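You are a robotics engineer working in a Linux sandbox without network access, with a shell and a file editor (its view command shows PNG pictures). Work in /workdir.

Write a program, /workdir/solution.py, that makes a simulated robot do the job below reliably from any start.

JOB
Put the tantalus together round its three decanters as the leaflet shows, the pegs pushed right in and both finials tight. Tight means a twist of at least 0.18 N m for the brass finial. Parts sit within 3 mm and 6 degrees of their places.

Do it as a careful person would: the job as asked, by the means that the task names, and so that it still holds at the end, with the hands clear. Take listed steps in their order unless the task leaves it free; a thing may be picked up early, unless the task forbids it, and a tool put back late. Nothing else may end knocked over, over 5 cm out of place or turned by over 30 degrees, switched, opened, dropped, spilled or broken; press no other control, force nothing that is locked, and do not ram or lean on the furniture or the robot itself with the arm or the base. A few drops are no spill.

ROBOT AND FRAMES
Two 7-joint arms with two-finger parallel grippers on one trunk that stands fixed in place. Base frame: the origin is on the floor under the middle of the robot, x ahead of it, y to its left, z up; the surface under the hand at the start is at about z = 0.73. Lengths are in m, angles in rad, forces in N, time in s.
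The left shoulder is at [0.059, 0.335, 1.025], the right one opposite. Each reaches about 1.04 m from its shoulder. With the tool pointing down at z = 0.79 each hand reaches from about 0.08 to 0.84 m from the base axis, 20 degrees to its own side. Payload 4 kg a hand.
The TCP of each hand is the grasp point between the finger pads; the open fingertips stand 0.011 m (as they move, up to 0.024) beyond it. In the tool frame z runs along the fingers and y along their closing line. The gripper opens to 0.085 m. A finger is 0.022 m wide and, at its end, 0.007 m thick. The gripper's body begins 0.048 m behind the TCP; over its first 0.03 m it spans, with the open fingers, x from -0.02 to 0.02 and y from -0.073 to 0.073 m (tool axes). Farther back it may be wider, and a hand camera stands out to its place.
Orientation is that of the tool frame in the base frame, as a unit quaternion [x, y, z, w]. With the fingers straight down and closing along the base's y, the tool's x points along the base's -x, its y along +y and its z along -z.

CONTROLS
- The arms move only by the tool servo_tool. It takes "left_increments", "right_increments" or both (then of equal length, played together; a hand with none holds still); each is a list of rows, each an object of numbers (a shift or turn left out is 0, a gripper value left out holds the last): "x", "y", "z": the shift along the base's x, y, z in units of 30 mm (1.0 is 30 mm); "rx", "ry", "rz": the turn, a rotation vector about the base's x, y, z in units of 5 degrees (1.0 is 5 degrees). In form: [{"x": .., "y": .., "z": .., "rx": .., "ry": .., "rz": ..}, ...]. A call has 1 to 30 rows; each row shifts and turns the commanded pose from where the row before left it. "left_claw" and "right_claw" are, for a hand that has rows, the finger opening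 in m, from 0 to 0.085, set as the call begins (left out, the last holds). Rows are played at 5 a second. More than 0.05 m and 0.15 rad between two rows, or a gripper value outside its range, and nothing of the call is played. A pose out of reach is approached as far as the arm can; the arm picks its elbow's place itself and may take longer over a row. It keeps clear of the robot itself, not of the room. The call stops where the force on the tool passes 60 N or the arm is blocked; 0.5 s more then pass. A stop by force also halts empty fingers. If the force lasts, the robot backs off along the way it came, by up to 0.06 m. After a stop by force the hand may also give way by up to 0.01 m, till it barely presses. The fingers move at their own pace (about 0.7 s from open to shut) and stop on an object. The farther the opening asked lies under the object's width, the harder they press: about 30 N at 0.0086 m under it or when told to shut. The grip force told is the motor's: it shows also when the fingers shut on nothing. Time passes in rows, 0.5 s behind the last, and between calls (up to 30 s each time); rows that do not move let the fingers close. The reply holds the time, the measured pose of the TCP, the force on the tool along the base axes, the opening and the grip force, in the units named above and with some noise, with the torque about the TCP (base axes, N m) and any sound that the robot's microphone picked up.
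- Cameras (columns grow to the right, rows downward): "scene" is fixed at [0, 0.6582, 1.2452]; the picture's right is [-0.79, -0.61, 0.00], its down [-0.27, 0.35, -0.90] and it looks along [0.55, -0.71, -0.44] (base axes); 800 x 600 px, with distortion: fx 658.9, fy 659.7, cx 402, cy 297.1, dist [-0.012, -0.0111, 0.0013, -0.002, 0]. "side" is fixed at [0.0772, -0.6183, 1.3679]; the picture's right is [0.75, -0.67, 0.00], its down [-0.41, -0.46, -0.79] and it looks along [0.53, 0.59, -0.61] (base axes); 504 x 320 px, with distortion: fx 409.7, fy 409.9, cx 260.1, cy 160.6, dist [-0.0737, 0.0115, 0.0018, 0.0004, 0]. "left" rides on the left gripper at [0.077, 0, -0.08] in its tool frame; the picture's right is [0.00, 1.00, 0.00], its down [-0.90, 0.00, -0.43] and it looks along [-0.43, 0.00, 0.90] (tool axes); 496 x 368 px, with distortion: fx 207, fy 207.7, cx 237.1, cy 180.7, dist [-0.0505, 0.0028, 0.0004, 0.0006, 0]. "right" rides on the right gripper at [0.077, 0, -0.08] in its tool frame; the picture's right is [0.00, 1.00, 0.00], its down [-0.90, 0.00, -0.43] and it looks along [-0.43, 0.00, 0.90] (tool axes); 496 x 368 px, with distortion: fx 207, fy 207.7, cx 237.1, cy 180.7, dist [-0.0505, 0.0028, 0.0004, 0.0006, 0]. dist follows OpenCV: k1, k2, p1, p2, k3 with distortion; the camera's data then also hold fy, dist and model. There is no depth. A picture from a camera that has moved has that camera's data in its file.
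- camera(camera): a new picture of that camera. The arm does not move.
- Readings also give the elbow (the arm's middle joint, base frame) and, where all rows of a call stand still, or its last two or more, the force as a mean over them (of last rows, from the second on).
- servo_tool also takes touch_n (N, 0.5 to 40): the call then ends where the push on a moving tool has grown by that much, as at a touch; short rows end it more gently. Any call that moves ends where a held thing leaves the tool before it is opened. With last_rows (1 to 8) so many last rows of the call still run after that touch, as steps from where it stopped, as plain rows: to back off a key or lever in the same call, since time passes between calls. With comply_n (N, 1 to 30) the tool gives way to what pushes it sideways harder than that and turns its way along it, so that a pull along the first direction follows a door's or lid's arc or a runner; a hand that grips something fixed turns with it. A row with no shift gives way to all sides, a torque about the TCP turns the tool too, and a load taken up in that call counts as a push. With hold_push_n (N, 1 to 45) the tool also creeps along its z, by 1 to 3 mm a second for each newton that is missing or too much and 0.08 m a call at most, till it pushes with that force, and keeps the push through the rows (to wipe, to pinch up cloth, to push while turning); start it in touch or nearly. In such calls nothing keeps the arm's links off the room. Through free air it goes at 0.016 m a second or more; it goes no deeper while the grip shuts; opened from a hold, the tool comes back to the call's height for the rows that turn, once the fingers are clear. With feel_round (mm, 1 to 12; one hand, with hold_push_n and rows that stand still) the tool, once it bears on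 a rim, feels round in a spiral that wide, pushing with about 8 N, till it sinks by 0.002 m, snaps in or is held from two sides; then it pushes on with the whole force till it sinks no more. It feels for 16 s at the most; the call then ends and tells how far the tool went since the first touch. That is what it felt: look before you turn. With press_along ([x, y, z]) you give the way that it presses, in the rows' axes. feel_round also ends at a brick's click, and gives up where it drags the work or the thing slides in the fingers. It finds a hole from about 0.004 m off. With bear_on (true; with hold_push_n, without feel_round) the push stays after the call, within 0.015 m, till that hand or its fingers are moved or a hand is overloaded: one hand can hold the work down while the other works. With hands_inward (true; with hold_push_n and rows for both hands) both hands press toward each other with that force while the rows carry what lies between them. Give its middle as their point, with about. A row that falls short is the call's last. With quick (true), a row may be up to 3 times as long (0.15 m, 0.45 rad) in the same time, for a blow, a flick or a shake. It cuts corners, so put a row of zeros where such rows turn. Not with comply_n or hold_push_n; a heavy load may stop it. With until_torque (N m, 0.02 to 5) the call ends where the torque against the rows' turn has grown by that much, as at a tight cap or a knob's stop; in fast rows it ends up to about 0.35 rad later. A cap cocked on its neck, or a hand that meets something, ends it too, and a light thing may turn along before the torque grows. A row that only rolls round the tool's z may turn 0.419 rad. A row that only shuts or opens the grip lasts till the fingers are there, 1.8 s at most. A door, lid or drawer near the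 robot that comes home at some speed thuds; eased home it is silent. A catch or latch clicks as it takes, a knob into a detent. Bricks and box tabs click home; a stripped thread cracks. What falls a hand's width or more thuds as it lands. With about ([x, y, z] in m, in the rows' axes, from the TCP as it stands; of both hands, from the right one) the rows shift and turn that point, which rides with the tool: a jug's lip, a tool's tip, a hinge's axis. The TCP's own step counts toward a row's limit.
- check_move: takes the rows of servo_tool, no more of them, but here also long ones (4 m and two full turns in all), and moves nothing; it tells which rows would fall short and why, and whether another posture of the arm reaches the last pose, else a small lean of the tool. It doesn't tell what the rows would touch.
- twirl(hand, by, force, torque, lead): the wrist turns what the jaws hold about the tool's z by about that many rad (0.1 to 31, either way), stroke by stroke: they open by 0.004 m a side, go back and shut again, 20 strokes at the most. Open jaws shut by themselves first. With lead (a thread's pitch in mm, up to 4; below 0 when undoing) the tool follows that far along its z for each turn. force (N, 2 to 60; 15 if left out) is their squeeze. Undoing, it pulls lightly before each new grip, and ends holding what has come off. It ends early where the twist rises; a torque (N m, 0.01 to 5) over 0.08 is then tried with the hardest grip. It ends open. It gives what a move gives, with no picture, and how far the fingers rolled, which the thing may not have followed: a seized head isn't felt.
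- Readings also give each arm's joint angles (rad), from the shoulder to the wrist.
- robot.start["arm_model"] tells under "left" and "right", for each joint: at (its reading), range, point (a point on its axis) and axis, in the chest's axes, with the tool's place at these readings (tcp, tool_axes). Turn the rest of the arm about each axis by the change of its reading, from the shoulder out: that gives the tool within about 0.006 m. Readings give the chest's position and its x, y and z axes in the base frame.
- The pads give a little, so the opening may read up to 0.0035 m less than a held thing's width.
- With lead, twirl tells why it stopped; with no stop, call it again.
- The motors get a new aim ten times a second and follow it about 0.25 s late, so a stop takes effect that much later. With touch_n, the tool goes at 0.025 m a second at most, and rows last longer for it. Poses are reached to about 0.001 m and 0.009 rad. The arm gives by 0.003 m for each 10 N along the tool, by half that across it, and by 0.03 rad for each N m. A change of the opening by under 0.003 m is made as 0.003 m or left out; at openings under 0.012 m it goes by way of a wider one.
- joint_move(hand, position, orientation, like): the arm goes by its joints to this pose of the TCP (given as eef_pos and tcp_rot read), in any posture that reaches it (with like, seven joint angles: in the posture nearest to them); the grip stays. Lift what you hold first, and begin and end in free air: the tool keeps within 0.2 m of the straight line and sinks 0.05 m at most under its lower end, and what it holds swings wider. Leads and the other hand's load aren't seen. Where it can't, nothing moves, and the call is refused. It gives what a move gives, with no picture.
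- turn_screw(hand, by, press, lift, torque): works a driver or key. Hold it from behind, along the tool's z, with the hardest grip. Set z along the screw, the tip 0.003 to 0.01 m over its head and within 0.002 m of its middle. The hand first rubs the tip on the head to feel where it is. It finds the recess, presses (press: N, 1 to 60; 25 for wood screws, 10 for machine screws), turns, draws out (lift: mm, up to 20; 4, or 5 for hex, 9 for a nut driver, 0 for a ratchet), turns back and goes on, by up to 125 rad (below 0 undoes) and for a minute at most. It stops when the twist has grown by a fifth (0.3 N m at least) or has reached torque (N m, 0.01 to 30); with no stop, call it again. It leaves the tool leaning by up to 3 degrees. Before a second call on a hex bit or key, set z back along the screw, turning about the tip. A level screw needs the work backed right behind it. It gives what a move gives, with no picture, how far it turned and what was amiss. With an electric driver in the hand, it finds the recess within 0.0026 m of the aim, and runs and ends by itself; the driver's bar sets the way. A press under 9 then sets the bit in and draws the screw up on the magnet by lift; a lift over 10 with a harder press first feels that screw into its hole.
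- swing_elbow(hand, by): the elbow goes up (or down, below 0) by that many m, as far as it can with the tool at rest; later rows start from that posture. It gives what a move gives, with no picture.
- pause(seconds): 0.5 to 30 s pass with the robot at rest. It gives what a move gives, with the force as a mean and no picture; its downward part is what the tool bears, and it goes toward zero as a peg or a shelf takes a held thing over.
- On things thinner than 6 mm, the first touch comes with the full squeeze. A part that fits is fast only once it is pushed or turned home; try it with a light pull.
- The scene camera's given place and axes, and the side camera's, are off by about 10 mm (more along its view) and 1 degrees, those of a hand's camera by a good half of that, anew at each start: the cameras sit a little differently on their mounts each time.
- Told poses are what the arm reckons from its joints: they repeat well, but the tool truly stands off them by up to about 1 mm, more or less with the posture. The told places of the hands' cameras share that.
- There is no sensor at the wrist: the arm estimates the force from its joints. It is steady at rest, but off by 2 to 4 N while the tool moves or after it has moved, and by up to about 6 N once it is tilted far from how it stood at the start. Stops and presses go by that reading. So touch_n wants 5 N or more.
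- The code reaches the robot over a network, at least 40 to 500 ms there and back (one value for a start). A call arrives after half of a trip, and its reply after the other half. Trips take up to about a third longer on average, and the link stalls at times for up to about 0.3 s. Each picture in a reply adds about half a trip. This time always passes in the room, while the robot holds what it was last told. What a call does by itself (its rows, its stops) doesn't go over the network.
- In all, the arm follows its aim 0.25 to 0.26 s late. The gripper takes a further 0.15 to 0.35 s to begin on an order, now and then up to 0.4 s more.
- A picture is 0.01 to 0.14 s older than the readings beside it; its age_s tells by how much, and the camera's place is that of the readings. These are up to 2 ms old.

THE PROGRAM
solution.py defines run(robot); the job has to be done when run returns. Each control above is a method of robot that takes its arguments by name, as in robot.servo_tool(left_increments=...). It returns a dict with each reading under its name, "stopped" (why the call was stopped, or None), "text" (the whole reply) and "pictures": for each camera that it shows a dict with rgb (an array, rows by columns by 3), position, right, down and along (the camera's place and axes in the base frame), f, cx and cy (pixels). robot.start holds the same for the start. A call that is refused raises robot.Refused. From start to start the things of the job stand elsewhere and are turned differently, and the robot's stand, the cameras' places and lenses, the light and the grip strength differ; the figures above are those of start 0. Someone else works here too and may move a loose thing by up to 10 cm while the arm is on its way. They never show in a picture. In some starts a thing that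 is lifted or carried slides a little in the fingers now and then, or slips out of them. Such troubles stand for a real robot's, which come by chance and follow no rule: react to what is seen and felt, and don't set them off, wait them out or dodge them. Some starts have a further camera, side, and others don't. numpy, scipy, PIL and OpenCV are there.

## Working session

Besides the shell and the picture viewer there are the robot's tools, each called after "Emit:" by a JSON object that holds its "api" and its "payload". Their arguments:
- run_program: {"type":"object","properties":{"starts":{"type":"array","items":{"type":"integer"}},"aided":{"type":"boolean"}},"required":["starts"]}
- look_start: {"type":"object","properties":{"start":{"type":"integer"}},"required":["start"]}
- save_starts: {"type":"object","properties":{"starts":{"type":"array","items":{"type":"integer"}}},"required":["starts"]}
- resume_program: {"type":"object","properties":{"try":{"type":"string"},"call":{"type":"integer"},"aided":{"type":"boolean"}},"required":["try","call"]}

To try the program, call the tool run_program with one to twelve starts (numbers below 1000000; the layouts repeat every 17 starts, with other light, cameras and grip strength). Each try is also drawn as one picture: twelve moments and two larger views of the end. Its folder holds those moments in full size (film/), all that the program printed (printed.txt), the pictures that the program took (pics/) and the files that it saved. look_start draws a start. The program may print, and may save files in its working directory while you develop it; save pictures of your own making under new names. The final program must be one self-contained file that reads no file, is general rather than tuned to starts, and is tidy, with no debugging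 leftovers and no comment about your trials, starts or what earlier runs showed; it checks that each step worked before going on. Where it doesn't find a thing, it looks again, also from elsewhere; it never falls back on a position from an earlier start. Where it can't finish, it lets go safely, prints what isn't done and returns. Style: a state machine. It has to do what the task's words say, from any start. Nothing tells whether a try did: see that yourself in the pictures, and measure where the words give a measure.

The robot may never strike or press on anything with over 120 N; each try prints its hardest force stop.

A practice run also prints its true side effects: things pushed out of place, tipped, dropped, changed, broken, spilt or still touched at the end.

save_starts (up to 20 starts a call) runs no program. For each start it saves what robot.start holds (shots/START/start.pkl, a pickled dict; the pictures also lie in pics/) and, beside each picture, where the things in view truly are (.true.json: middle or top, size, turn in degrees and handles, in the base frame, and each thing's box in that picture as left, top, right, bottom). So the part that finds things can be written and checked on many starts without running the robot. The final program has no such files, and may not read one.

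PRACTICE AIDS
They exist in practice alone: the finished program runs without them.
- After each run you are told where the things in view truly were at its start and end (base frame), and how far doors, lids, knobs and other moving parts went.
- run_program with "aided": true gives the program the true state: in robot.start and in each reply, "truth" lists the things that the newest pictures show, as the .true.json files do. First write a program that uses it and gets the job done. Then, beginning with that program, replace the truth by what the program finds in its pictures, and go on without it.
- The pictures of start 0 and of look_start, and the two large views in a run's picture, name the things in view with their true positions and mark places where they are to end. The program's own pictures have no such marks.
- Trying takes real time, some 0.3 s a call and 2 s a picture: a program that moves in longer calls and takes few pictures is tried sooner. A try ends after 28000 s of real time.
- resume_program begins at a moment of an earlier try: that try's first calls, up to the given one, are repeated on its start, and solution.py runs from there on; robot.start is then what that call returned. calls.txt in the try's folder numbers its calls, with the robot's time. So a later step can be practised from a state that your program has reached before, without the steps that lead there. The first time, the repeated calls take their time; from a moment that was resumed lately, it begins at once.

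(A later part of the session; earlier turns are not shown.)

```bash
cd /workdir; cat dev/t41.py; cat dev/t29.py; cat dev/ed.py; cat dev/t15.py | head -50
```

```text
from t36 import *
def tiperr(r,part,pose):
    if part.shape is not PEG: return err(r,part,pose)
    c=apply(pose,PEG.middle)[0]; t=min([t for t in r['truth'] if 'peg' in t['name']],key=lambda t:norm(c-t['centre']))
    a=(t['yaw']-90)*DEG; ax=np.array([np.cos(a),np.sin(a),0]); ax*=np.sign(ax@pose[:3,2]); e=(90-t['tilt'])*DEG; ax=ax*np.cos(e)-Z*np.sin(e)
    d=apply(pose,Z*0.0877)[0]-(t['centre']+ax*0.04385); return (d-ax*(d@ax))/MM
out=[]
for d in sorted(glob.glob('/workdir/runs/'+sys.argv[1])):
    R=records(d.split('/')[-1]); last=None
    for r in R:
        if r['kind']!='follow' or r['part']==0: continue
        near,far=r['extra']; tool=r['views'][-1][3]
        held=r['views'][-1][4]<0.06 and not np.allclose(near,LEVEL) and np.linalg.eigvalsh(near[:3,:3]).min()>1/(0.7*MM)**2
        if not held: last=r; first=True; continue
        if not first: continue
        first=False
        w,p,V=restore(r); p.pose=r['prior']; taken=last['views'][-1][3]
        c=w.refit(p,p.pose,V,3,near); res={'prior':(tiperr(r,p,p.pose),0),'close':(tiperr(r,p,c[0]),c[1]),'run':(tiperr(r,p,r['pose']),r['quality'])}
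        downs=[-tool[:3,:3]@unit(T[2,:3]*(1,0,1)) for T in (tool,taken)]
        downs=[downs[0]] if downs[0]@downs[1]>0.9 else [*downs,unit(sum(downs))]
        if p.shape is not PEG: continue
        F=slid((0.4,0.4,0.4,0.6,0.5,0.6),0.5,tool,taken,p.centre); g=apply(tool,Z*0.015)[0]; ax=unit(np.cross(p.centre-g,-Z)); row=[]
        for s,a in ((0,0),(0,-2),(0,2),(0,4),(2,0),(4,0),(2,2),(4,2),(2,4)):
            pose,q=w.refit(p,shift(downs[0]*s*MM+g)@turn(ax*a*DEG)@shift(-g)@p.pose,V,3,F); row.append(f'{norm(tiperr(r,p,pose)):.1f}/{q:.2f}')
        print(d[-3:],r['n'],tiperr(r,p,p.pose).round(1),' '.join(row))
        out.append((d[-11:],r['n'],p.name,res))
pickle.dump(out,open('/tmp/held3.pkl','wb'))
from t17 import *
from rv import *
def load(run,layout,n=None,steps=()):
    R=records(run); r=[r for r in R if n is None or r['n']<=n][-1]; w,p,_=restore(r); p.pose=r['pose']
    mock.T0=time.time(); m=Mock(layout,True)
    for p,q in zip(m.world.parts,w.parts): p.pose,p.sure=q.pose,q.sure
    w=m.world
    for step in m.steps:
        for slot in m.steps[step]:
            at=(w.plinth.pose@slot.pose@shift(slot.parts[0].shape.middle))[:3,3]
            part=min(slot.parts,key=lambda p:norm(p.centre-at))
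            if norm(part.centre-at)<0.008: part.slot=slot; slot.done=True
    for a in m.arms.values(): m.park(a)
    return m
if __name__=='__main__':
    m=load('020_start1',1); w=m.world; show(m)
    slot=m.open_slots('pegs')[0]; home=slot.place(w.plinth.pose); part=[p for p in w.pegs if not p.slot][0]
    print([(round(c,2),p) for c,p,_ in teams(slot,w.plinth.pose,w.around(w.plinth))][:8])
    for h,o in enumerate(HOLDS[PEG]):
        for nm,P in (('take',part.pose),('goal',shift(home[:3,2]*slot.short)@home)):
            c=rate(PEG,[o],P,LIFT if nm=='take' else slot.way_out(home)-home[:3,2]*slot.short,w.around(part)); print(h,nm,c.min(-1).round(2).T,end=' ')
        print()
    for hand in HANDS:
        T=lying(PEG,part.pose)@HOLDS[PEG][0].pose
        for s in PEG.spins[[0,12]]:
            T=lying(PEG,part.pose)@s@HOLDS[PEG][0].pose; print(hand,*why(hand,T,hand_spheres(0.033),w.around(part),[LIFT]))
import glob
def sub(a,b,f=None):
    F=[g for g in sorted(glob.glob('/workdir/src/*.py')) if (f is None or g.split('/')[-1].startswith(f)) and a in open(g).read()]
    assert len(F)==1,(F,a)
    s=open(F[0]).read(); assert s.count(a)==1,(s.count(a),a); open(F[0],'w').write(s.replace(a,b))
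from maps import *
L=pickle.load(open('layouts.pkl','rb')); TB=pickle.load(open('tables.pkl','rb'))
SH['peg rest']=(PEG_REST,'seam'); SH['rack']=(RACK,'seam')
def world(n):
    w=World(); r=[p for nm,p in L[n][0] if nm=='rack'][0][:2,3]; w.note_table(TB[n].astype(np.uint8),[[r[0]-0.075,-0.9],[r[0]+0.6,r[1]+0.145]])
    for name,pose in L[n][0]:
        sh,c=SH[name]
        p=[p for p in w.parts if p.shape is sh and p.colour==c and not p.sure][0]
        p.pose=lying(sh,pose); p.sure=True
    return w
if __name__=='__main__':
  print(len(BACKSTOPS))
  for n in range(17):
    w=world(n); S=leaflet(w); t=time.time()
    try: P=work_pose(w,S)
    except Setback as e: print(n,e); continue
    fx=w.fixtures
    print(n,w.plinth.pose[:2,3],(between(w.plinth.pose,P)/MD)[[0,1,5]],round(time.time()-t,1),[(round(float(T[0][0]),2),T[0][1],len(T)) for T in (teams(s,P,fx) for s in S['pegs'])])
```

```bash
cd /workdir; cat src/a_geometry.py; cat src/d_paths.py
```

```text
"""Put the tantalus together round its three decanters.

The hand cameras find the parts by their colours and shapes, a planner picks grips and
clear paths, and a state machine works through the steps of the leaflet.
"""
import copy
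import functools
import itertools
from collections import Counter, namedtuple

import cv2
import numpy as np
from scipy.linalg import block_diag
from scipy.spatial.transform import Rotation

MM, DEG = 0.001, np.pi / 180
TABLE = 0.73
X, Y, Z = np.eye(3)
HANDS = ("left", "right")
OUTWARD = {"left": 1, "right": -1}


class Setback(Exception):
    """A step did not go as it should; the message tells how."""


class Blocked(Setback):
    """An arm did not get on."""


# ---------------------------------------------------------------- frames

def turn(vector):
    """The 4x4 rotation, or stack of them, for a rotation vector."""
    vector = np.asarray(vector, float)
    T = np.tile(np.eye(4), vector.shape[:-1] + (1, 1))
    T.reshape(-1, 4, 4)[:, :3, :3] = Rotation.from_rotvec(vector.reshape(-1, 3)).as_matrix()
    return T


def shift(vector):
    """The 4x4 translation, or stack of them, for a vector."""
    vector = np.asarray(vector, float)
    T = np.tile(np.eye(4), vector.shape[:-1] + (1, 1))
    T[..., :3, 3] = vector
    return T


def moved(T, motion):
    """A pose shifted by motion[:3] and turned by motion[3:] about its own origin."""
    result = turn(motion[3:]) @ T
    result[:3, 3] = T[:3, 3] + motion[:3]
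    return result


def between(A, B):
    """The shift and the turn that lead from pose A to pose B."""
    return np.r_[B[:3, 3] - A[:3, 3], Rotation.from_matrix(B[:3, :3] @ A[:3, :3].T).as_rotvec()]


def apply(T, points):
    """Points carried by a pose, or by each pose of a stack."""
    return points @ np.swapaxes(T[..., :3, :3], -1, -2) + T[..., None, :3, 3]


def unit(vector):
    return vector / (np.linalg.norm(vector, axis=-1, keepdims=True) + 1e-12)


def grid(*axes):
    return np.stack(np.meshgrid(*axes, indexing="ij"), -1).reshape(-1, len(axes))


inv, norm = np.linalg.inv, np.linalg.norm
UPRIGHT, DOWN = np.eye(4), turn(Y * np.pi)


# ---------------------------------------------------------------- shapes
# An edge sample is a point, its tangent and the normals of the two faces that meet there.
# A solid is a box (centre, half sizes) whose upright corners are rounded by a radius.

def line(a, b, face, other, pitch=6 * MM):
    count = int(np.clip(norm(b - a) / pitch, 2, 24))
    along = np.linspace(0, 1, 2 * count + 1)[1::2, None]
    return np.c_[a + along * (b - a), np.tile(np.r_[unit(b - a), face, other], (count, 1))]


def block_edges(centre, half):
    edges = []
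    for i, a, b in itertools.product(range(3), (1, -1), (1, -1)):
        along, one, two = np.roll(np.eye(3), -i, 0) * [[0.92], [a], [b]]
        middle = centre + half * (one + two)
        edges.append(line(middle - half * along, middle + half * along, one, two))
    return np.vstack(edges)


def rounded(edges, radii, eye):
    """Edge samples moved to where they show to an eye once the edges are rounded."""
    out = edges[:, 6:9] + edges[:, 9:12]
    axes = edges[:, :3] - radii * out
    grazing = unit(np.cross(edges[:, 3:6], eye - axes))
    side = (grazing * out).sum(1, keepdims=True)
    normals = np.where(abs(side) > 1, grazing * np.sign(side), unit(out))
    return np.c_[axes + radii * normals, edges[:, 3:]]


def window(centre, u, v):
    """The rim of a rectangle of half sides u and v in a face whose normal is u x v."""
    centre, u, v = (np.array(a, float) * MM for a in (centre, u, v))
    face = unit(np.cross(u, v))
    return np.vstack([line(centre + a - 0.85 * b, centre + a + 0.85 * b, face, face)
                      for a, b in ((u, v), (-u, v), (v, u), (-v, u))])


def ring(centre, radius, face=Z):
    """A level circle that shows from the side of the given face."""
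    angles = np.linspace(0, 2 * np.pi, int(np.clip(radius * 1.2, 10, 24)), endpoint=False)
    out = np.c_[np.cos(angles), np.sin(angles), 0 * angles]
    faces = np.tile(face, (len(out), 2))
    return np.c_[(np.array(centre) + radius * out) * MM, np.cross(Z, out), faces]


def carried(T, edges):
    turned = edges.reshape(-1, 4, 3) @ T[:3, :3].T
    turned[:, 0] += T[:3, 3]
    return turned.reshape(-1, 12)


def hoops(T, heights, radii, count):
    """Points on circles round the z axis of a pose."""
    angles = np.linspace(0, 2 * np.pi, count, endpoint=False)
    return apply(T, np.vstack([np.c_[r * np.cos(angles), r * np.sin(angles), z + 0 * angles]
                               for z, r in zip(heights, radii)]))


def outline(clouds, eye):
    """The common outline, as seen from eye, of convex bodies that are given by their points."""
    ahead = unit(np.vstack(clouds).mean(0) - eye)
    across = unit(np.cross(ahead, (0.36, 0.48, 0.8)))
    sheet = np.c_[across, np.cross(ahead, across)]
    pieces, walls = [], []
    for points in clouds:
        flat = (points - eye) @ sheet / ((points - eye) @ ahead)[:, None]
        hull = cv2.convexHull((flat * 1000).astype(np.float32), returnPoints=False)[:, 0]
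        corners, middle = points[np.r_[hull, hull[0]]], points.mean(0)
        steps = np.diff(corners, axis=0)
        out = unit(np.cross(steps, corners[1:] - eye))
        out *= np.sign(out @ (eye - middle))[:, None]
        seen = np.r_[0, np.cumsum(norm(np.diff(unit(corners - eye), axis=0), axis=1))]
        count = int(np.clip(seen[-1] * norm(middle - eye) / (3 * MM), 20, 60))
        at = np.linspace(0, seen[-1], count, endpoint=False)
        k = np.searchsorted(seen, at, "right") - 1
        P = corners[k] + steps[k] * ((at - seen[k]) / (seen[k + 1] - seen[k]))[:, None]
        back = unit(eye - P)
        pieces.append(np.c_[P, np.cross(back, out[k]), unit(out[k] + back), unit(out[k] - back)])
        walls.append(out)
    for i, j in itertools.permutations(range(len(clouds)), 2):
        pieces[i] = pieces[i][((pieces[i][:, :3] - eye) @ walls[j].T).max(1) > 0.3 * MM]
    return np.vstack(pieces)


def solid_distance(points, solids):
    """Signed distances from points (..., 3) to solids (n, 7) in the same frame."""
    q = np.abs(points[..., None, :] - solids[:, :3]) - solids[:, 3:6]
    qx, qy = q[..., 0] + solids[:, 6], q[..., 1] + solids[:, 6]
    side = (np.hypot(np.maximum(qx, 0), np.maximum(qy, 0))
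            + np.minimum(np.maximum(qx, qy), 0) - solids[:, 6])
    end = q[..., 2]
    return np.hypot(np.maximum(side, 0), np.maximum(end, 0)) + np.minimum(np.maximum(side, end), 0)


class Shape:
    """A part's form in mm: blocks (centre, size), convex turned pieces and marks on faces.

    holes (x, y, radius, height of the floor) are sunk into the first block, and the edges
    of the last are rounded by fillet. rests lists how the part can lie on a level top,
    as turns from upright: first the usual way, then one that will do for a stop.
    """

    def __init__(self, blocks=(), turned=(), marks=(), holes=(), fillet=0, rests=((0, 0, 0),)):
        self.round, self.holes = not blocks, np.reshape(holes, (-1, 4)) * MM
        marks = [*marks, *(ring((x, y, blocks[0][1][2]), radius) for x, y, radius, _ in holes)]
        self.blocks = [(np.array(c) * MM, np.array(size) * MM / 2) for c, size in blocks]
        self.turned = [(T, np.array(profile) * MM) for T, profile in turned]
        self.clouds = [hoops(T, *profile.T, 48) for T, profile in self.turned]
        edges = [np.zeros((0, 12)), *marks, *(block_edges(*block) for block in self.blocks)]
        self.fixed_edges = np.vstack(edges)
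        self.fillets = np.zeros((len(self.fixed_edges), 1))
        self.fillets[-len(edges[-1]):] = fillet * MM
        solids = [np.r_[centre, half, 0] for centre, half in self.blocks]
        for T, profile in self.turned:
            for (z0, r0), (z1, r1) in zip(profile, profile[1:]):
                slices = max(1, round(abs(r1 - r0) / (4 * MM)))
                for at in (np.arange(slices) + 0.5) / slices:
                    r = r0 + at * (r1 - r0)
                    half = np.abs(T[:3, :3] @ (r, r, (z1 - z0) / slices / 2))
                    centre = T[:3, 3] + T[:3, 2] * (z0 + at * (z1 - z0))
                    solids.append(np.r_[centre, half, r * round(abs(T[2, 2]))])
        self.solids = np.array(solids)
        self.low = (self.solids[:, :3] - self.solids[:, 3:6]).min(0)
        self.high = (self.solids[:, :3] + self.solids[:, 3:6]).max(0)
        self.middle, self.half = (self.low + self.high) / 2, (self.high - self.low) / 2
        self.skin = self.skin_points()
        self.spins = turn(np.outer(np.arange(0, 360, 15 if self.round else 180) * DEG, Z))
        self.rests = [turn(np.array(vector) * DEG) for vector in rests]
        for T in self.rests:
            T[:3, 3] = -T[:3, :3] @ self.middle
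            T[2, 3] -= apply(T, self.skin)[:, 2].min()

    def skin_points(self):
        points = [block_edges(*block)[::2, :3] for block in self.blocks]
        points += [centre + half * grid(*[(-1, 1)] * 3) for centre, half in self.blocks]
        for T, profile in self.turned:
            heights = np.union1d(profile[:, 0], np.arange(*profile[[0, -1], 0], 20 * MM))
            points.append(hoops(T, heights, np.interp(heights, *profile.T), 8))
        return np.vstack(points)

    def distance(self, points):
        gap = solid_distance(points, self.solids).min(-1)
        for x, y, radius, floor in self.holes:
            inside = radius - np.hypot(points[..., 0] - x, points[..., 1] - y)
            gap = np.maximum(gap, np.minimum(inside, points[..., 2] - floor))
        return gap

    @functools.cache
    def probes(self, colour):
        """Points that show the part's colour, and points close by that should not."""
        points = np.random.default_rng(0).uniform(self.low - 0.015, self.high + 0.015, (20000, 3))
        gap = self.distance(points)
        for x, y, radius, _ in self.holes:
            gap[norm(points[:, :2] - (x, y), axis=1) < radius] = 9 * MM
        inside = points[gap < -min(3 * MM, self.half.min() / 4)]
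        around = points[abs(gap - 9 * MM) < 4 * MM]
        if colour == "seam":
            inside = self.fixed_edges[self.fixed_edges[:, 2] > self.high[2] - MM, :3]
            around = np.vstack([inside * (0.6, 0.3, 1), inside * (1.5, 1.25, 1)])
        if colour == "paper":
            inside = grid([0], np.linspace(-0.2, 0.2, 41), (0.008, 0.018, 0.04))
            around = np.vstack([inside[::3] - (0.012, 0, 0.012), grid([0], (-0.22, 0.22), [0.01] * 10)])
        return inside[:160], around[:200]

    def like(self, pose, model):
        """A pose spun about the part's axis, as far as that changes nothing, to be like another."""
        R = pose[:3, :3].T @ model[:3, :3]
        angle = np.arctan2(R[1, 0] - R[0, 1], R[0, 0] + R[1, 1])
        return pose @ turn(Z * (angle if self.round else np.pi * round(angle / np.pi)))

    def spheres(self, frame=UPRIGHT):
        """The skin as spheres of no size, in a frame that is given in the part's own."""
        return np.c_[apply(inv(frame), self.skin), np.zeros(len(self.skin))]

    def edges(self, eye):
        """The edge samples for an eye at the given place in the part's frame."""
        edges = rounded(self.fixed_edges, self.fillets, eye)
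        return np.vstack([edges, outline(self.clouds, eye)]) if self.clouds else edges


PLINTH_TOP, PLINTH_FRONT, POCKET_FLOOR, POCKET_PITCH = 34 * MM, 47.5 * MM, 20 * MM, 72 * MM
POST_SPAN, PEG_HEIGHT, PEG_HEAD, PEG_LENGTH = 128 * MM, 19.5 * MM, 16 * MM, 88 * MM
TENON, POST_TOP, STUD_TOP, BAR_THICK = 27 * MM, 186 * MM, 211 * MM, 13.5 * MM
NECK_TOP, PLUG = 134 * MM, 17 * MM

PLINTH = Shape(
    blocks=[((0, 0, 16.85), (303.6, 94.7, 33.7))],
    holes=[(x, 0, 30.5, 20) for x in (-72, 0, 72)],
    marks=[*(window((x, 0, 33.7), (9.9, 0, 0), (0, 18.9, 0)) for x in (-128, 128)),
           *(window((x, -47.4, 19.5), (3.9, 0, 0), (0, 0, 3.9)) for x in (-128, 128)),
           window((0, -47.4, 17.5), (45, 0, 0), (0, 0, 8))])
POST = Shape(
    blocks=[((0, 0, 13.7), (17.6, 36.2, 26.6)), ((0, 0, 106.5), (26, 46, 159))],
    turned=[(UPRIGHT, [(186, 2.9), (210.5, 2.9)])],
    marks=[window((0, y, 12.5), (3.9, 0, 0), (0, 0, -3.9 * np.sign(y))) for y in (-18, 18)],
    fillet=2.8, rests=[(90, 0, 0), (0, 90, 0)])
BAR = Shape(
    blocks=[((0, 0, 6.75), (292, 37.5, 13.5))],
    turned=[(shift(Z * 49.7 * MM) @ turn(Y * np.pi / 2), [(-34, 5.8), (34, 5.8)]),
            *((shift(X * x * MM), [(13.5, 5.8), (40, 5.8)]) for x in (-45, 45))],
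    holes=[(x, 0, 4, -4) for x in (-128, 128)],
    rests=[(0, 0, 0), (90, 0, 0), (109, 0, 0)])
PEG = Shape(
    turned=[(UPRIGHT, [(0, 6.4), (1.2, 7.6), (14.8, 7.6)]),
            (UPRIGHT, [(14.8, 3.45), (84, 3.45), (87.7, 2)])],
    rests=[(0, 93.6, 0), (0, 0, 0)])
DECANTER = Shape(
    turned=[(UPRIGHT, [(0, 28), (3, 28.8), (83, 28.8), (107, 14.4)]),
            (UPRIGHT, [(107, 14.4), (134, 14.4)])],
    marks=[ring((0, 0, 134), 10.5)],
    rests=[(0, 0, 0), (0, 90, 0)])
STOPPER = Shape(
    turned=[(UPRIGHT, [(0, 7.8), (18, 9.1)]), (UPRIGHT, [(18, 12.5), (21, 12.5)]),
            (UPRIGHT, [(22, 5), (32, 14.5), (43.5, 14.5), (52, 7.8)])],
    rests=[(0, 0, 0), (0, 80, 0), (0, 115, 0), (0, 180, 0)])
FINIAL = Shape(
    turned=[(UPRIGHT, [(0, 7), (6.2, 7)]), (UPRIGHT, [(6.2, 13), (16.4, 13), (19, 10.7)]),
            (UPRIGHT, [(19, 8), (26, 3)])],
    marks=[ring((0, 0, 19), 8)],
    rests=[(0, 0, 0), (0, 90, 0), (0, 139, 0), (0, 180, 0)])
PEG_REST = Shape(blocks=[((0, 0, 8.9), (59.4, 99.4, 17.8))],
                 marks=[window((0, y, 17.8), (29.7, 0, 0), (0, 3.5, 0)) for y in (-28, 28)])
RACK = Shape(blocks=[((0, 0, 12.8), (49.5, 169.5, 25.6))],
             holes=[(0, y, 10, 15) for y in (-55, 0, 55)])
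LEAFLET = Shape(blocks=[((0, 0, 163), (4, 420, 326))], rests=[(0, 36, 0)])
HAND = Shape(
    blocks=[((0, 0, -8), (24, 70, 64)), ((0, 0, -65), (44, 146, 70)), ((70, 0, -125), (60, 90, 90))],
    turned=[(UPRIGHT, [(-360, 50), (-90, 50)])])


class Part:
    """A thing on the table: its pose is in the base frame, None as long as it is not found.

    dropped_in lists the poses that it takes if it falls into the slot that it is bound for.
    """

    def __init__(self, name, shape, colour=None, pose=None):
        self.name, self.shape, self.colour, self.pose = name, shape, colour, pose
        self.sure, self.slot = False, None
        self.tried, self.snags, self.dropped_in = Counter(), 0, []

    @property
    def centre(self):
        return apply(self.pose, self.shape.middle)[0]


def tip_reach(width):
    """How far the fingertips stand beyond the TCP: they swing forward as the jaws shut."""
    return min(np.sqrt(0.05715 ** 2 - (width / 2 - 0.0049) ** 2) - 0.032, 0.0243)


@functools.lru_cache(64)
def hand_spheres(width):
    """The hand at an opening as spheres (x, y, z, radius) in the tool frame."""
    w, tip = width / MM / 2, tip_reach(width) / MM
    elbow = -63 - 24 * width / 0.085
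    finger = [(x, w + 3.6, tip - s, 3.8) for x in (-7.2, 0, 7.2) for s in (3.8, 11, 19, 27, 34)]
    finger += [(x, w + y, tip - s, r) for x in (-6, 6)
               for y, s, r in ((7.5, 24, 5), (10, 33, 7), (15, 42, 8), (24, 51, 9))]
    for at in (0.25, 0.5, 0.75, 1):
        finger += [(x, (w + 25) * (1 - at) + 60 * at, (tip - 51) * (1 - at) + elbow * at, 12)
                   for x in (-5, 5)]
    for at in (0.05, 0.35, 0.65):
        finger += [(x, (w + 8) * (1 - at) + 13 * at, (tip - 45) * (1 - at) - 77 * at, 7)
                   for x in (-13, 13)]
    side = finger + [(14, 13, -57, 8), (-14, 13, -57, 8), (0, 18, -69, 21), (0, 42, -82, 21),
                     (82, 9, -95, 19), (-41, 9, -94, 17), (-41, 9, -108, 17), (58, 28, -149, 20)]
    body = [(0, 0, -z, 42) for z in (118, 145, 175, 205)] + [(0, 0, -z, 52) for z in (255, 310)]
    body += [(52, 0, -112, 12), (60, 0, -149, 20)]
    return np.array(side + [(x, -y, z, r) for x, y, z, r in side] + body) * MM


# ---------------------------------------------------------------- reach and paths

SHOULDER, UPPER_ARM, FOREARM, WRIST = np.array([0.06, 0.335, 1.025]), 0.4208, 0.3143, 0.3095
BERTH = 20 * MM


def posture(hand, tools):
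    """For tool poses: the wrist's distance and bearing from the shoulder, its bend and twist."""
    span = tools[..., :3, 3] - WRIST * tools[..., :3, 2] - SHOULDER * (1, OUTWARD[hand], 1)
    length, along = norm(span, axis=-1, keepdims=True), unit(span)
    up = unit(Z - along * along[..., 2:])
    cos = np.clip((FOREARM ** 2 + length ** 2 - UPPER_ARM ** 2) / (2 * FOREARM * length), -1, 1)
    forearm = along * cos - up * np.sqrt(1 - cos ** 2)
    x, y, z = np.einsum("...ij,...i->j...", tools[..., :3, :3], forearm)
    return (length[..., 0], np.arctan2(span[..., 1], span[..., 0]),
            np.arccos(z.clip(-1, 1)), np.arctan2(-y, -x) % (2 * np.pi))


def to_poses(states):
    """Tool poses for states: a place, a lean about two axes and a heading."""
    lean = states[..., 3:] * (1, 1, 0)
    return shift(states[..., :3]) @ turn(states[..., 5:] * Z) @ turn(lean) @ DOWN


def wound(angle, near):
    """An angle with the whole turns added that bring it nearest to another."""
    return angle + 2 * np.pi * np.round((near - angle) / (2 * np.pi))


def to_states(hand, tools, twist=None):
    """The states of tool poses, with the heading wound as the wrist is, or would be."""
    up = -tools[..., :3, 2]
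    lean = unit(np.cross(Z, up)) * np.arccos(up[..., 2:].clip(-1, 1))
    level = turn(-lean) @ tools @ DOWN
    _, bearing, _, likely = posture(hand, tools)
    heading = wound(np.arctan2(level[..., 1, 0], level[..., 0, 0]),
                    bearing + (likely if twist is None else twist))
    lean = np.einsum("...ij,...i->...j", level[..., :3, :3], lean)
    return np.concatenate([tools[..., :3, 3], lean[..., :2], heading[..., None]], -1)


def leeway(hand, states):
    """How well the arm reaches states: 1 is with ease, below 0 not at all."""
    length, bearing, bend, twist = posture(hand, to_poses(states))
    twist = wound(twist, states[..., 5] - bearing)
    return np.minimum(1, np.min([(0.728 - length) / 0.06, (length - 0.248) / 0.07,
                                 (1.98 - bend) / 0.2, (bend - 0.25) / 0.45,
                                 (168 * DEG - abs(twist - np.pi)) / (20 * DEG)], axis=0))


def headroom(spheres, tools):
    """For each tool pose, how far the spheres that it carries stay over the table."""
    return (tools[..., 2, :3] @ spheres[:, :3].T - spheres[:, 3]).min(-1) + tools[..., 2, 3] - TABLE


def gaps(spheres, tools, obstacles):
    """For each tool pose the least gap, up to BERTH, between its spheres and the obstacles."""
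    centres = apply(tools, spheres[:, :3]).reshape(-1, 3)
    radii = np.tile(spheres[:, 3], len(centres) // len(spheres))
    least = np.full(len(centres), BERTH)
    lows, highs = centres.T - radii - BERTH, centres.T + radii + BERTH
    for part in obstacles:
        skin = apply(part.pose, part.shape.skin)
        near = np.flatnonzero((lows[1] < skin[:, 1].max()) & (highs[1] > skin[:, 1].min())
                              & (lows[0] < skin[:, 0].max()) & (highs[0] > skin[:, 0].min())
                              & (lows[2] < skin[:, 2].max()))
        if len(near):
            gap = part.shape.distance(apply(inv(part.pose), centres[near])) - radii[near]
            least[near] = np.minimum(least[near], gap)
    return least.reshape(*tools.shape[:-2], len(spheres)).min(-1)


def effort(hand, tools, ways, spheres, obstacles, least_gap=2.5 * MM):
    """The cost of tool poses from which the tool is also to go by each of some shifts.

    It grows where the arm is stretched or the room is tight, and is endless where it can't be done.
    """
    ways = [np.broadcast_to(way, tools.shape[:-2] + (3,)) for way in ways]
    states = to_states(hand, tools)
    ease = np.min([leeway(hand, states + np.concatenate([way, 0 * way], -1))
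                   for way in (0 * ways[0], *ways)], axis=0)
    gap = np.where((ease > 0) & (headroom(spheres, tools) > 1.5 * MM), BERTH, -1)
    for way in (0 * ways[0], *ways, *(way / 2 for way in ways)):
        fine = gap > least_gap
        if fine.any():
            gap[fine] = np.minimum(gap[fine], gaps(spheres, shift(way[fine]) @ tools[fine], obstacles))
    return np.where(gap > least_gap, 1.5 * (1 - ease) ** 2 + 2 * (1 - gap / BERTH) ** 4, np.inf)


def waypoints(hand, start, goal):
    """States that a path between two states may go by."""
    places = [grid((0.3, 0.42, 0.54), np.arange(-0.45, 0.46, 0.15), (0.9, 1.0, 1.1))]
    for end in (start, goal, (start + goal) / 2):
        inward = unit((SHOULDER * (1, OUTWARD[hand], 1) - end[:3]) * (1, 1, 0))
        offsets = grid((0, 0.08, 0.18), (0, 0.03, 0.07, 0.12, 0.18, 0.25))
        places.append(end[:3] + offsets @ [inward, Z])
        places.append(end[:3] - np.outer((0.04, 0.1), to_poses(end)[:3, 2]))
    turns = [start[3:], goal[3:], start[3:] * Z, goal[3:] * Z, (start[3:] + goal[3:]) / 2]
    turns = np.array(turns)[np.unique(np.round(np.array(turns) * 8), axis=0, return_index=True)[1]]
    return np.array([np.r_[place, way] for place in np.vstack(places) for way in turns])


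def find_path(hand, start, goal, spheres, obstacles, bounds=None):
    """The states at the corners of a quick, clear path between two states, or None.

    The path gives things a wide berth, except in the lanes that lead from and to its ends.
    It has its corners within the bounds, which are the least and the greatest x and y.
    """
    ends = np.array([start, goal])
    least_leeway = min(leeway(hand, start) - 0.02, 0)

    def room(states):
        tools = to_poses(states)
        return np.minimum(gaps(spheres, tools, obstacles), headroom(spheres, tools))

    end_gaps = room(ends) - 1.5 * MM

    def allowed(states):
        away = stride(states[:, None] - ends)
        lane = np.maximum(end_gaps, BERTH / 2) + 0.2 * (away - 0.15).clip(0)
        wanted = np.minimum(end_gaps + 0.2 * away, lane).min(1).clip(max=BERTH)
        fine = leeway(hand, states) >= least_leeway
        if fine.any():
            fine[fine] = room(states[fine]) >= wanted[fine]
        return fine

    def joined(a, b):
        states = np.linspace(a, b, int(stride(b - a) / (12 * MM)) + 3)
        return allowed(states[2::5]).all() and allowed(states).all()

    if joined(*ends):
        return ends
    if not allowed(ends[1:]).all():
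        return None
    nodes = waypoints(hand, *ends)
    if bounds is not None:
        nodes[:, :2] = nodes[:, :2].clip(np.minimum(bounds[0], ends[:, :2].min(0) - BERTH),
                                         np.maximum(bounds[1], ends[:, :2].max(0) + BERTH))
    nodes = nodes[allowed(nodes)]
    for way in (1, -1) if end_gaps[0] <= end_gaps[1] else (-1, 1):
        path = link_up(np.vstack([ends[::way], nodes]), joined)
        if path is not None:
            return path[::way]
    return None


def link_up(nodes, joined):
    """A short chain of joined states from the first of some to the second, or None."""
    steps = nodes[:, None] - nodes
    costs = np.hypot(norm(steps[..., :3], axis=-1), 0.25 * norm(steps[..., 3:], axis=-1)) + 0.1
    np.fill_diagonal(costs, 0)
    spent, came_from = {0: 0.0}, {}
    offers = np.full(costs.shape, np.inf)
    offers[0, 2:] = costs[0, 2:] + 1.3 * costs[2:, 1]
    for _ in range(800):
        i, j = np.unravel_index(offers.argmin(), offers.shape)
        if np.isinf(offers[i, j]):
            break
        offers[i, j] = np.inf
        if joined(nodes[i], nodes[j]):
            spent[j], came_from[j] = spent[i] + costs[i, j], i
            offers[j] = spent[j] + costs[j] + 1.3 * costs[:, 1]
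            offers[:, list(spent)] = np.inf
            if j == 1:
                chain = [1]
                while chain[0]:
                    chain.insert(0, came_from[chain[0]])
                return nodes[chain]
    return None
```

```bash
cd /workdir; cat dev/t36.py; cat dev/rv.py; cat dev/t40.py; cat dev/slides.py; cat dev/ins.py; cat dev/build.py; cat dev/mockall.sh
```

```text
from rv import *
NAMES = {'plinth': 'tantalus plinth', 'post': 'end post', 'bar': 'locking bar', 'peg': 'brass peg', 'finial': 'brass finial'}
def err(r,part,pose):
    c = apply(pose, part.shape.middle * (1, 1, 29 / 27.75) if part.shape is BAR else part.shape.middle)[0]
    L = [np.array(t['centre']) for t in r['truth'] if t['name'] == NAMES.get(part.name, part.name)]
    return min((c-t for t in L),key=norm)/MM if L else np.full(3,np.nan)
def slid(sizes,sag,tool,taken,centre):
    spread=inv(doubt(sizes,tool))
    for up in (tool[2,:3],taken[2,:3]):
        way=tool[:3,:3]@(up*(1,0,1))*sag*MM; spread[:3,:3]+=np.outer(way,way)
    A=np.eye(6); A[:3,3:]=np.cross(centre-tool[:3,3],np.eye(3))
    return inv(A@spread@A.T)
if __name__=='__main__':
  out=[]
  for d in sorted(glob.glob('/workdir/runs/'+sys.argv[1])):
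    R=records(d.split('/')[-1]); last=None
    for r in R:
        if r['kind']!='follow': continue
        near,far=r['extra']; tool=r['views'][-1][3]
        held=r['views'][-1][4]<0.06 and not np.allclose(near,LEVEL) and np.linalg.eigvalsh(near[:3,:3]).min()>1/(0.7*MM)**2
        if not held: last=r; first=True; continue
        if not first: continue
        first=False
        w,p,V=restore(r); p.pose=r['prior']; taken=last['views'][-1][3]
        c=w.refit(p,p.pose,V,3,near); res={'prior':(err(r,p,p.pose),0),'close':(err(r,p,c[0]),c[1])}
        for nm,F in (('old',doubt((5, 0.4, 5, 0.5, 6, 0.5),tool)),('a',slid((1,0.4,1,0.5,4,0.5),4,tool,taken,p.centre)),('b',slid((0.6,0.3,0.6,0.3,2,0.3),3,tool,taken,p.centre)),('c',slid((0.4,0.2,0.4,0.3,1,0.3),3,tool,taken,p.centre))):
            pose,q=w.refit(p,w.refit(p,p.pose,V,16,F)[0],V,3,F); res[nm]=(err(r,p,pose),q)
        out.append((d[-11:],r['n'],p.name,res))
  pickle.dump(out,open('/tmp/held.pkl','wb'))
from util import *
def records(run):
    d=glob.glob(f'/workdir/runs/{run}')[0]; R=[]
    with open(d+'/fits.pkl','rb') as f:
        while True:
            try: r=pickle.load(f); r['dir']=d; R.append(r)
            except EOFError: return R
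@functools.cache
def picfiles(d):
    calls=[int(l.split()[0]) for l in open(d+'/calls.txt') if l.split()[-1]=='camera']
    F=sorted((f for f in glob.glob(d+'/pics/*.png') if not os.path.basename(f).startswith('000')),key=lambda f:int(os.path.basename(f).split('_')[0]))
    return dict(zip(calls,F))
def view(r,meta):
    n,hand,told,tool,width=meta
    f=picfiles(r['dir'])[n]; p=json.load(open(f[:-4]+'.json')); p['rgb']=cv2.imread(f)[...,::-1]
    v=View(p,r['mounts'][hand],tool,width); v.told=told; v.sort_colours(r['lights'][hand]); v.n=n; return v
def restore(r):
    w=World()
    for p,(pose,sure) in zip(w.parts,r['world']): p.pose,p.sure=pose,sure
    return w,w.parts[r['part']],[view(r,m) for m in r['views']]
def shot(r,sc=3,half=70,names=None,full=False,k=-1,gam=0.6):
    w,p,V=restore(r); p.pose=r['pose']; v=V[k]; im=canvas(v,sc,gam)
    for q in [p]+[q for q in w.around(p) if names and any(n in q.name for n in names)]:
        t=Trace(v,q.shape,q.pose,w.around(q),3)
        if len(t.local):
            o,wt=t.match(1.0); ok=(wt>0.2)&(abs(o)<0.9); dots(im,t.pixels[ok],sc,(0,255,0)); dots(im,t.pixels[~ok],sc,(255,0,255))
    im=im if full else crop(im,v,p.centre,half,sc).copy()
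    cv2.putText(im,f"{r['n']} {p.name} {r['quality'] or 0:.2f}",(4,14),0,0.5,(255,255,255)); return im
def find(R,n,name=''):
    W=World(); return [r for r in R if r['n']==n and name in W.parts[r['part']].name][0]
def tile(ims,cols):
    ims=list(ims); ims+=[0*ims[0]]*(-len(ims)%cols); cv2.imwrite('/workdir/view/a.png',np.vstack([np.hstack(ims[i:i+cols]) for i in range(0,len(ims),cols)]))
def survey_views(R,r,a,b):
    cit={}
    for q in R:
        for (n,hand,told,tool,width) in q['views']: cit[hand]=inv(tool)@told
    V=[]
    for n,f in picfiles(r['dir']).items():
        if a<=n<=b:
            hand='left' if 'left' in f else 'right'; told=camera_pose(json.load(open(f[:-4]+'.json')))
            V.append(view(r,(n,hand,told,told@inv(cit.get(hand,list(cit.values())[0])),0.085)))
    return V
if __name__=='__main__':
    R=records(sys.argv[1]); half=int(sys.argv[2]); ims=[]
    for a in sys.argv[3:]:
        n,name,*more=a.split(':'); ims.append(shot(find(R,int(n),name),sc=2 if half==0 else max(1,round(200/half)),half=half,names=more,full=half==0))
    tile(ims,min(len(ims),2 if half==0 else 4))
import pickle,numpy as np
np.set_printoptions(precision=2,suppress=True,linewidth=200)
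O=pickle.load(open('/tmp/held2.pkl','rb'))
for k in 'bar post peg decanter stopper finial'.split():
  for nm in ('m0','m1'):
    A=np.array([o[3][nm] for o in O if o[2].split()[-1]==k]); A=A[np.isfinite(A).all((1,2))]; row=[]
    for pen in (0.05,0.1,0.15,0.2,0.25):
        P=np.array([0,1,1,1,1])*pen+0.01*np.arange(5)
        e=[np.take_along_axis(B[...,0],(B[...,1]-P).argmax(1)[:,None],1) for B in (A[:,3:],A[:,:5])]
        row.append(f'{pen}: {(e[0]>2.2).sum()}/{(e[1]>2.2).sum()}')
    print(k,nm,len(A),A[...,1].mean(0),' '.join(row))
import re,glob,sys,numpy as np
np.set_printoptions(precision=1,suppress=True)
f=lambda s:np.array(list(map(float,s.split())))
tot={}
for d in sorted(glob.glob('/workdir/runs/'+sys.argv[1])):
    base=None
    for l in open(d+'/log.txt'):
        m=re.search(r'^ *(\d+) .*fit (.*?)( held)? q ([\d.]+) x\d d \[(.*?)\] err \[(.*?)\] tilt (\S+)',l)
        if re.search(r' go [lr] ',l): go=re.search(r'\[(.*?)\]',l).group(1)
        if not m: continue
        dd,e=f(m[5]),f(m[6])
        if not m[3]: base=e; first=True; continue
        k=m[2].split()[-1]; tot[k]=tot.get(k,0)+first
        slide=base-(e-dd[:3])
        if np.linalg.norm(slide)>2.2 or np.linalg.norm(e)>2.5: print(d[-11:],m[1],m[2],'1st' if first else '   ','q',m[4],'slid',slide,'fit',dd,'err',e,m[7],'|',' '.join(go.split()[3:]))
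        base=e; first=False
print(tot)
import re,glob,sys
def sq(s): return re.sub(r'\s+',' ',s).replace('[ ','[').replace(' ]',']')
for f in sorted(sum((glob.glob(f'/workdir/runs/{a}/log.txt') for a in sys.argv[2:]),[])):
    L=open(f).read().split('\n'); part=None
    for i,l in enumerate(L):
        if ' take ' in l: part=l.split('take ')[1].split(' [')[0]; tk=sq(l.split('-> ')[1])
        if l.strip().endswith('insert'):
            j=i+1; rows=[]; held=host=''
            while j<len(L) and 'cpu' not in L[j]:
                if ' held q' in L[j] and 'err' in L[j]: held=sq(re.search(r'q \S+',L[j])[0]+L[j].split('err')[1])
                elif ('fit plinth' in L[j] or 'host ' in L[j]) and 'err' in L[j]: host=sq(L[j].split('err')[1].split('tilt')[0])
                if ' lower F' in L[j] and '->' in L[j+1]: rows.append(f"   held {held} | host {host}| {sq(L[j+1].split('->')[1]).split(' F')[0]}")
                j+=1
            if len(rows)>=int(sys.argv[1]): print(f.split('/')[-2],l.split()[0],part,tk); print('\n'.join(rows[:3]+rows[3:][-1:]))
import sys,glob
src=''.join(open(f).read() for f in sorted(glob.glob('/workdir/src/*.py')))
open('/workdir/dev/sol.py','w').write(src)
if len(sys.argv)>1:
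    open('/workdir/solution.py','w').write(src+''.join('\n'+open('/workdir/dev/'+f+'.py').read() for f in sys.argv[1:] if f!='final'))
cd /workdir/dev; (OMP_NUM_THREADS=1 python3 mock.py 0 1 2 3 4 5 6 7 8 > /tmp/m1.txt 2>&1 & OMP_NUM_THREADS=1 python3 mock.py 9 10 11 12 13 14 15 16 > /tmp/m2.txt 2>&1; wait; cat /tmp/m1.txt /tmp/m2.txt | grep -v together | cut -c1-260 | head -50)
```

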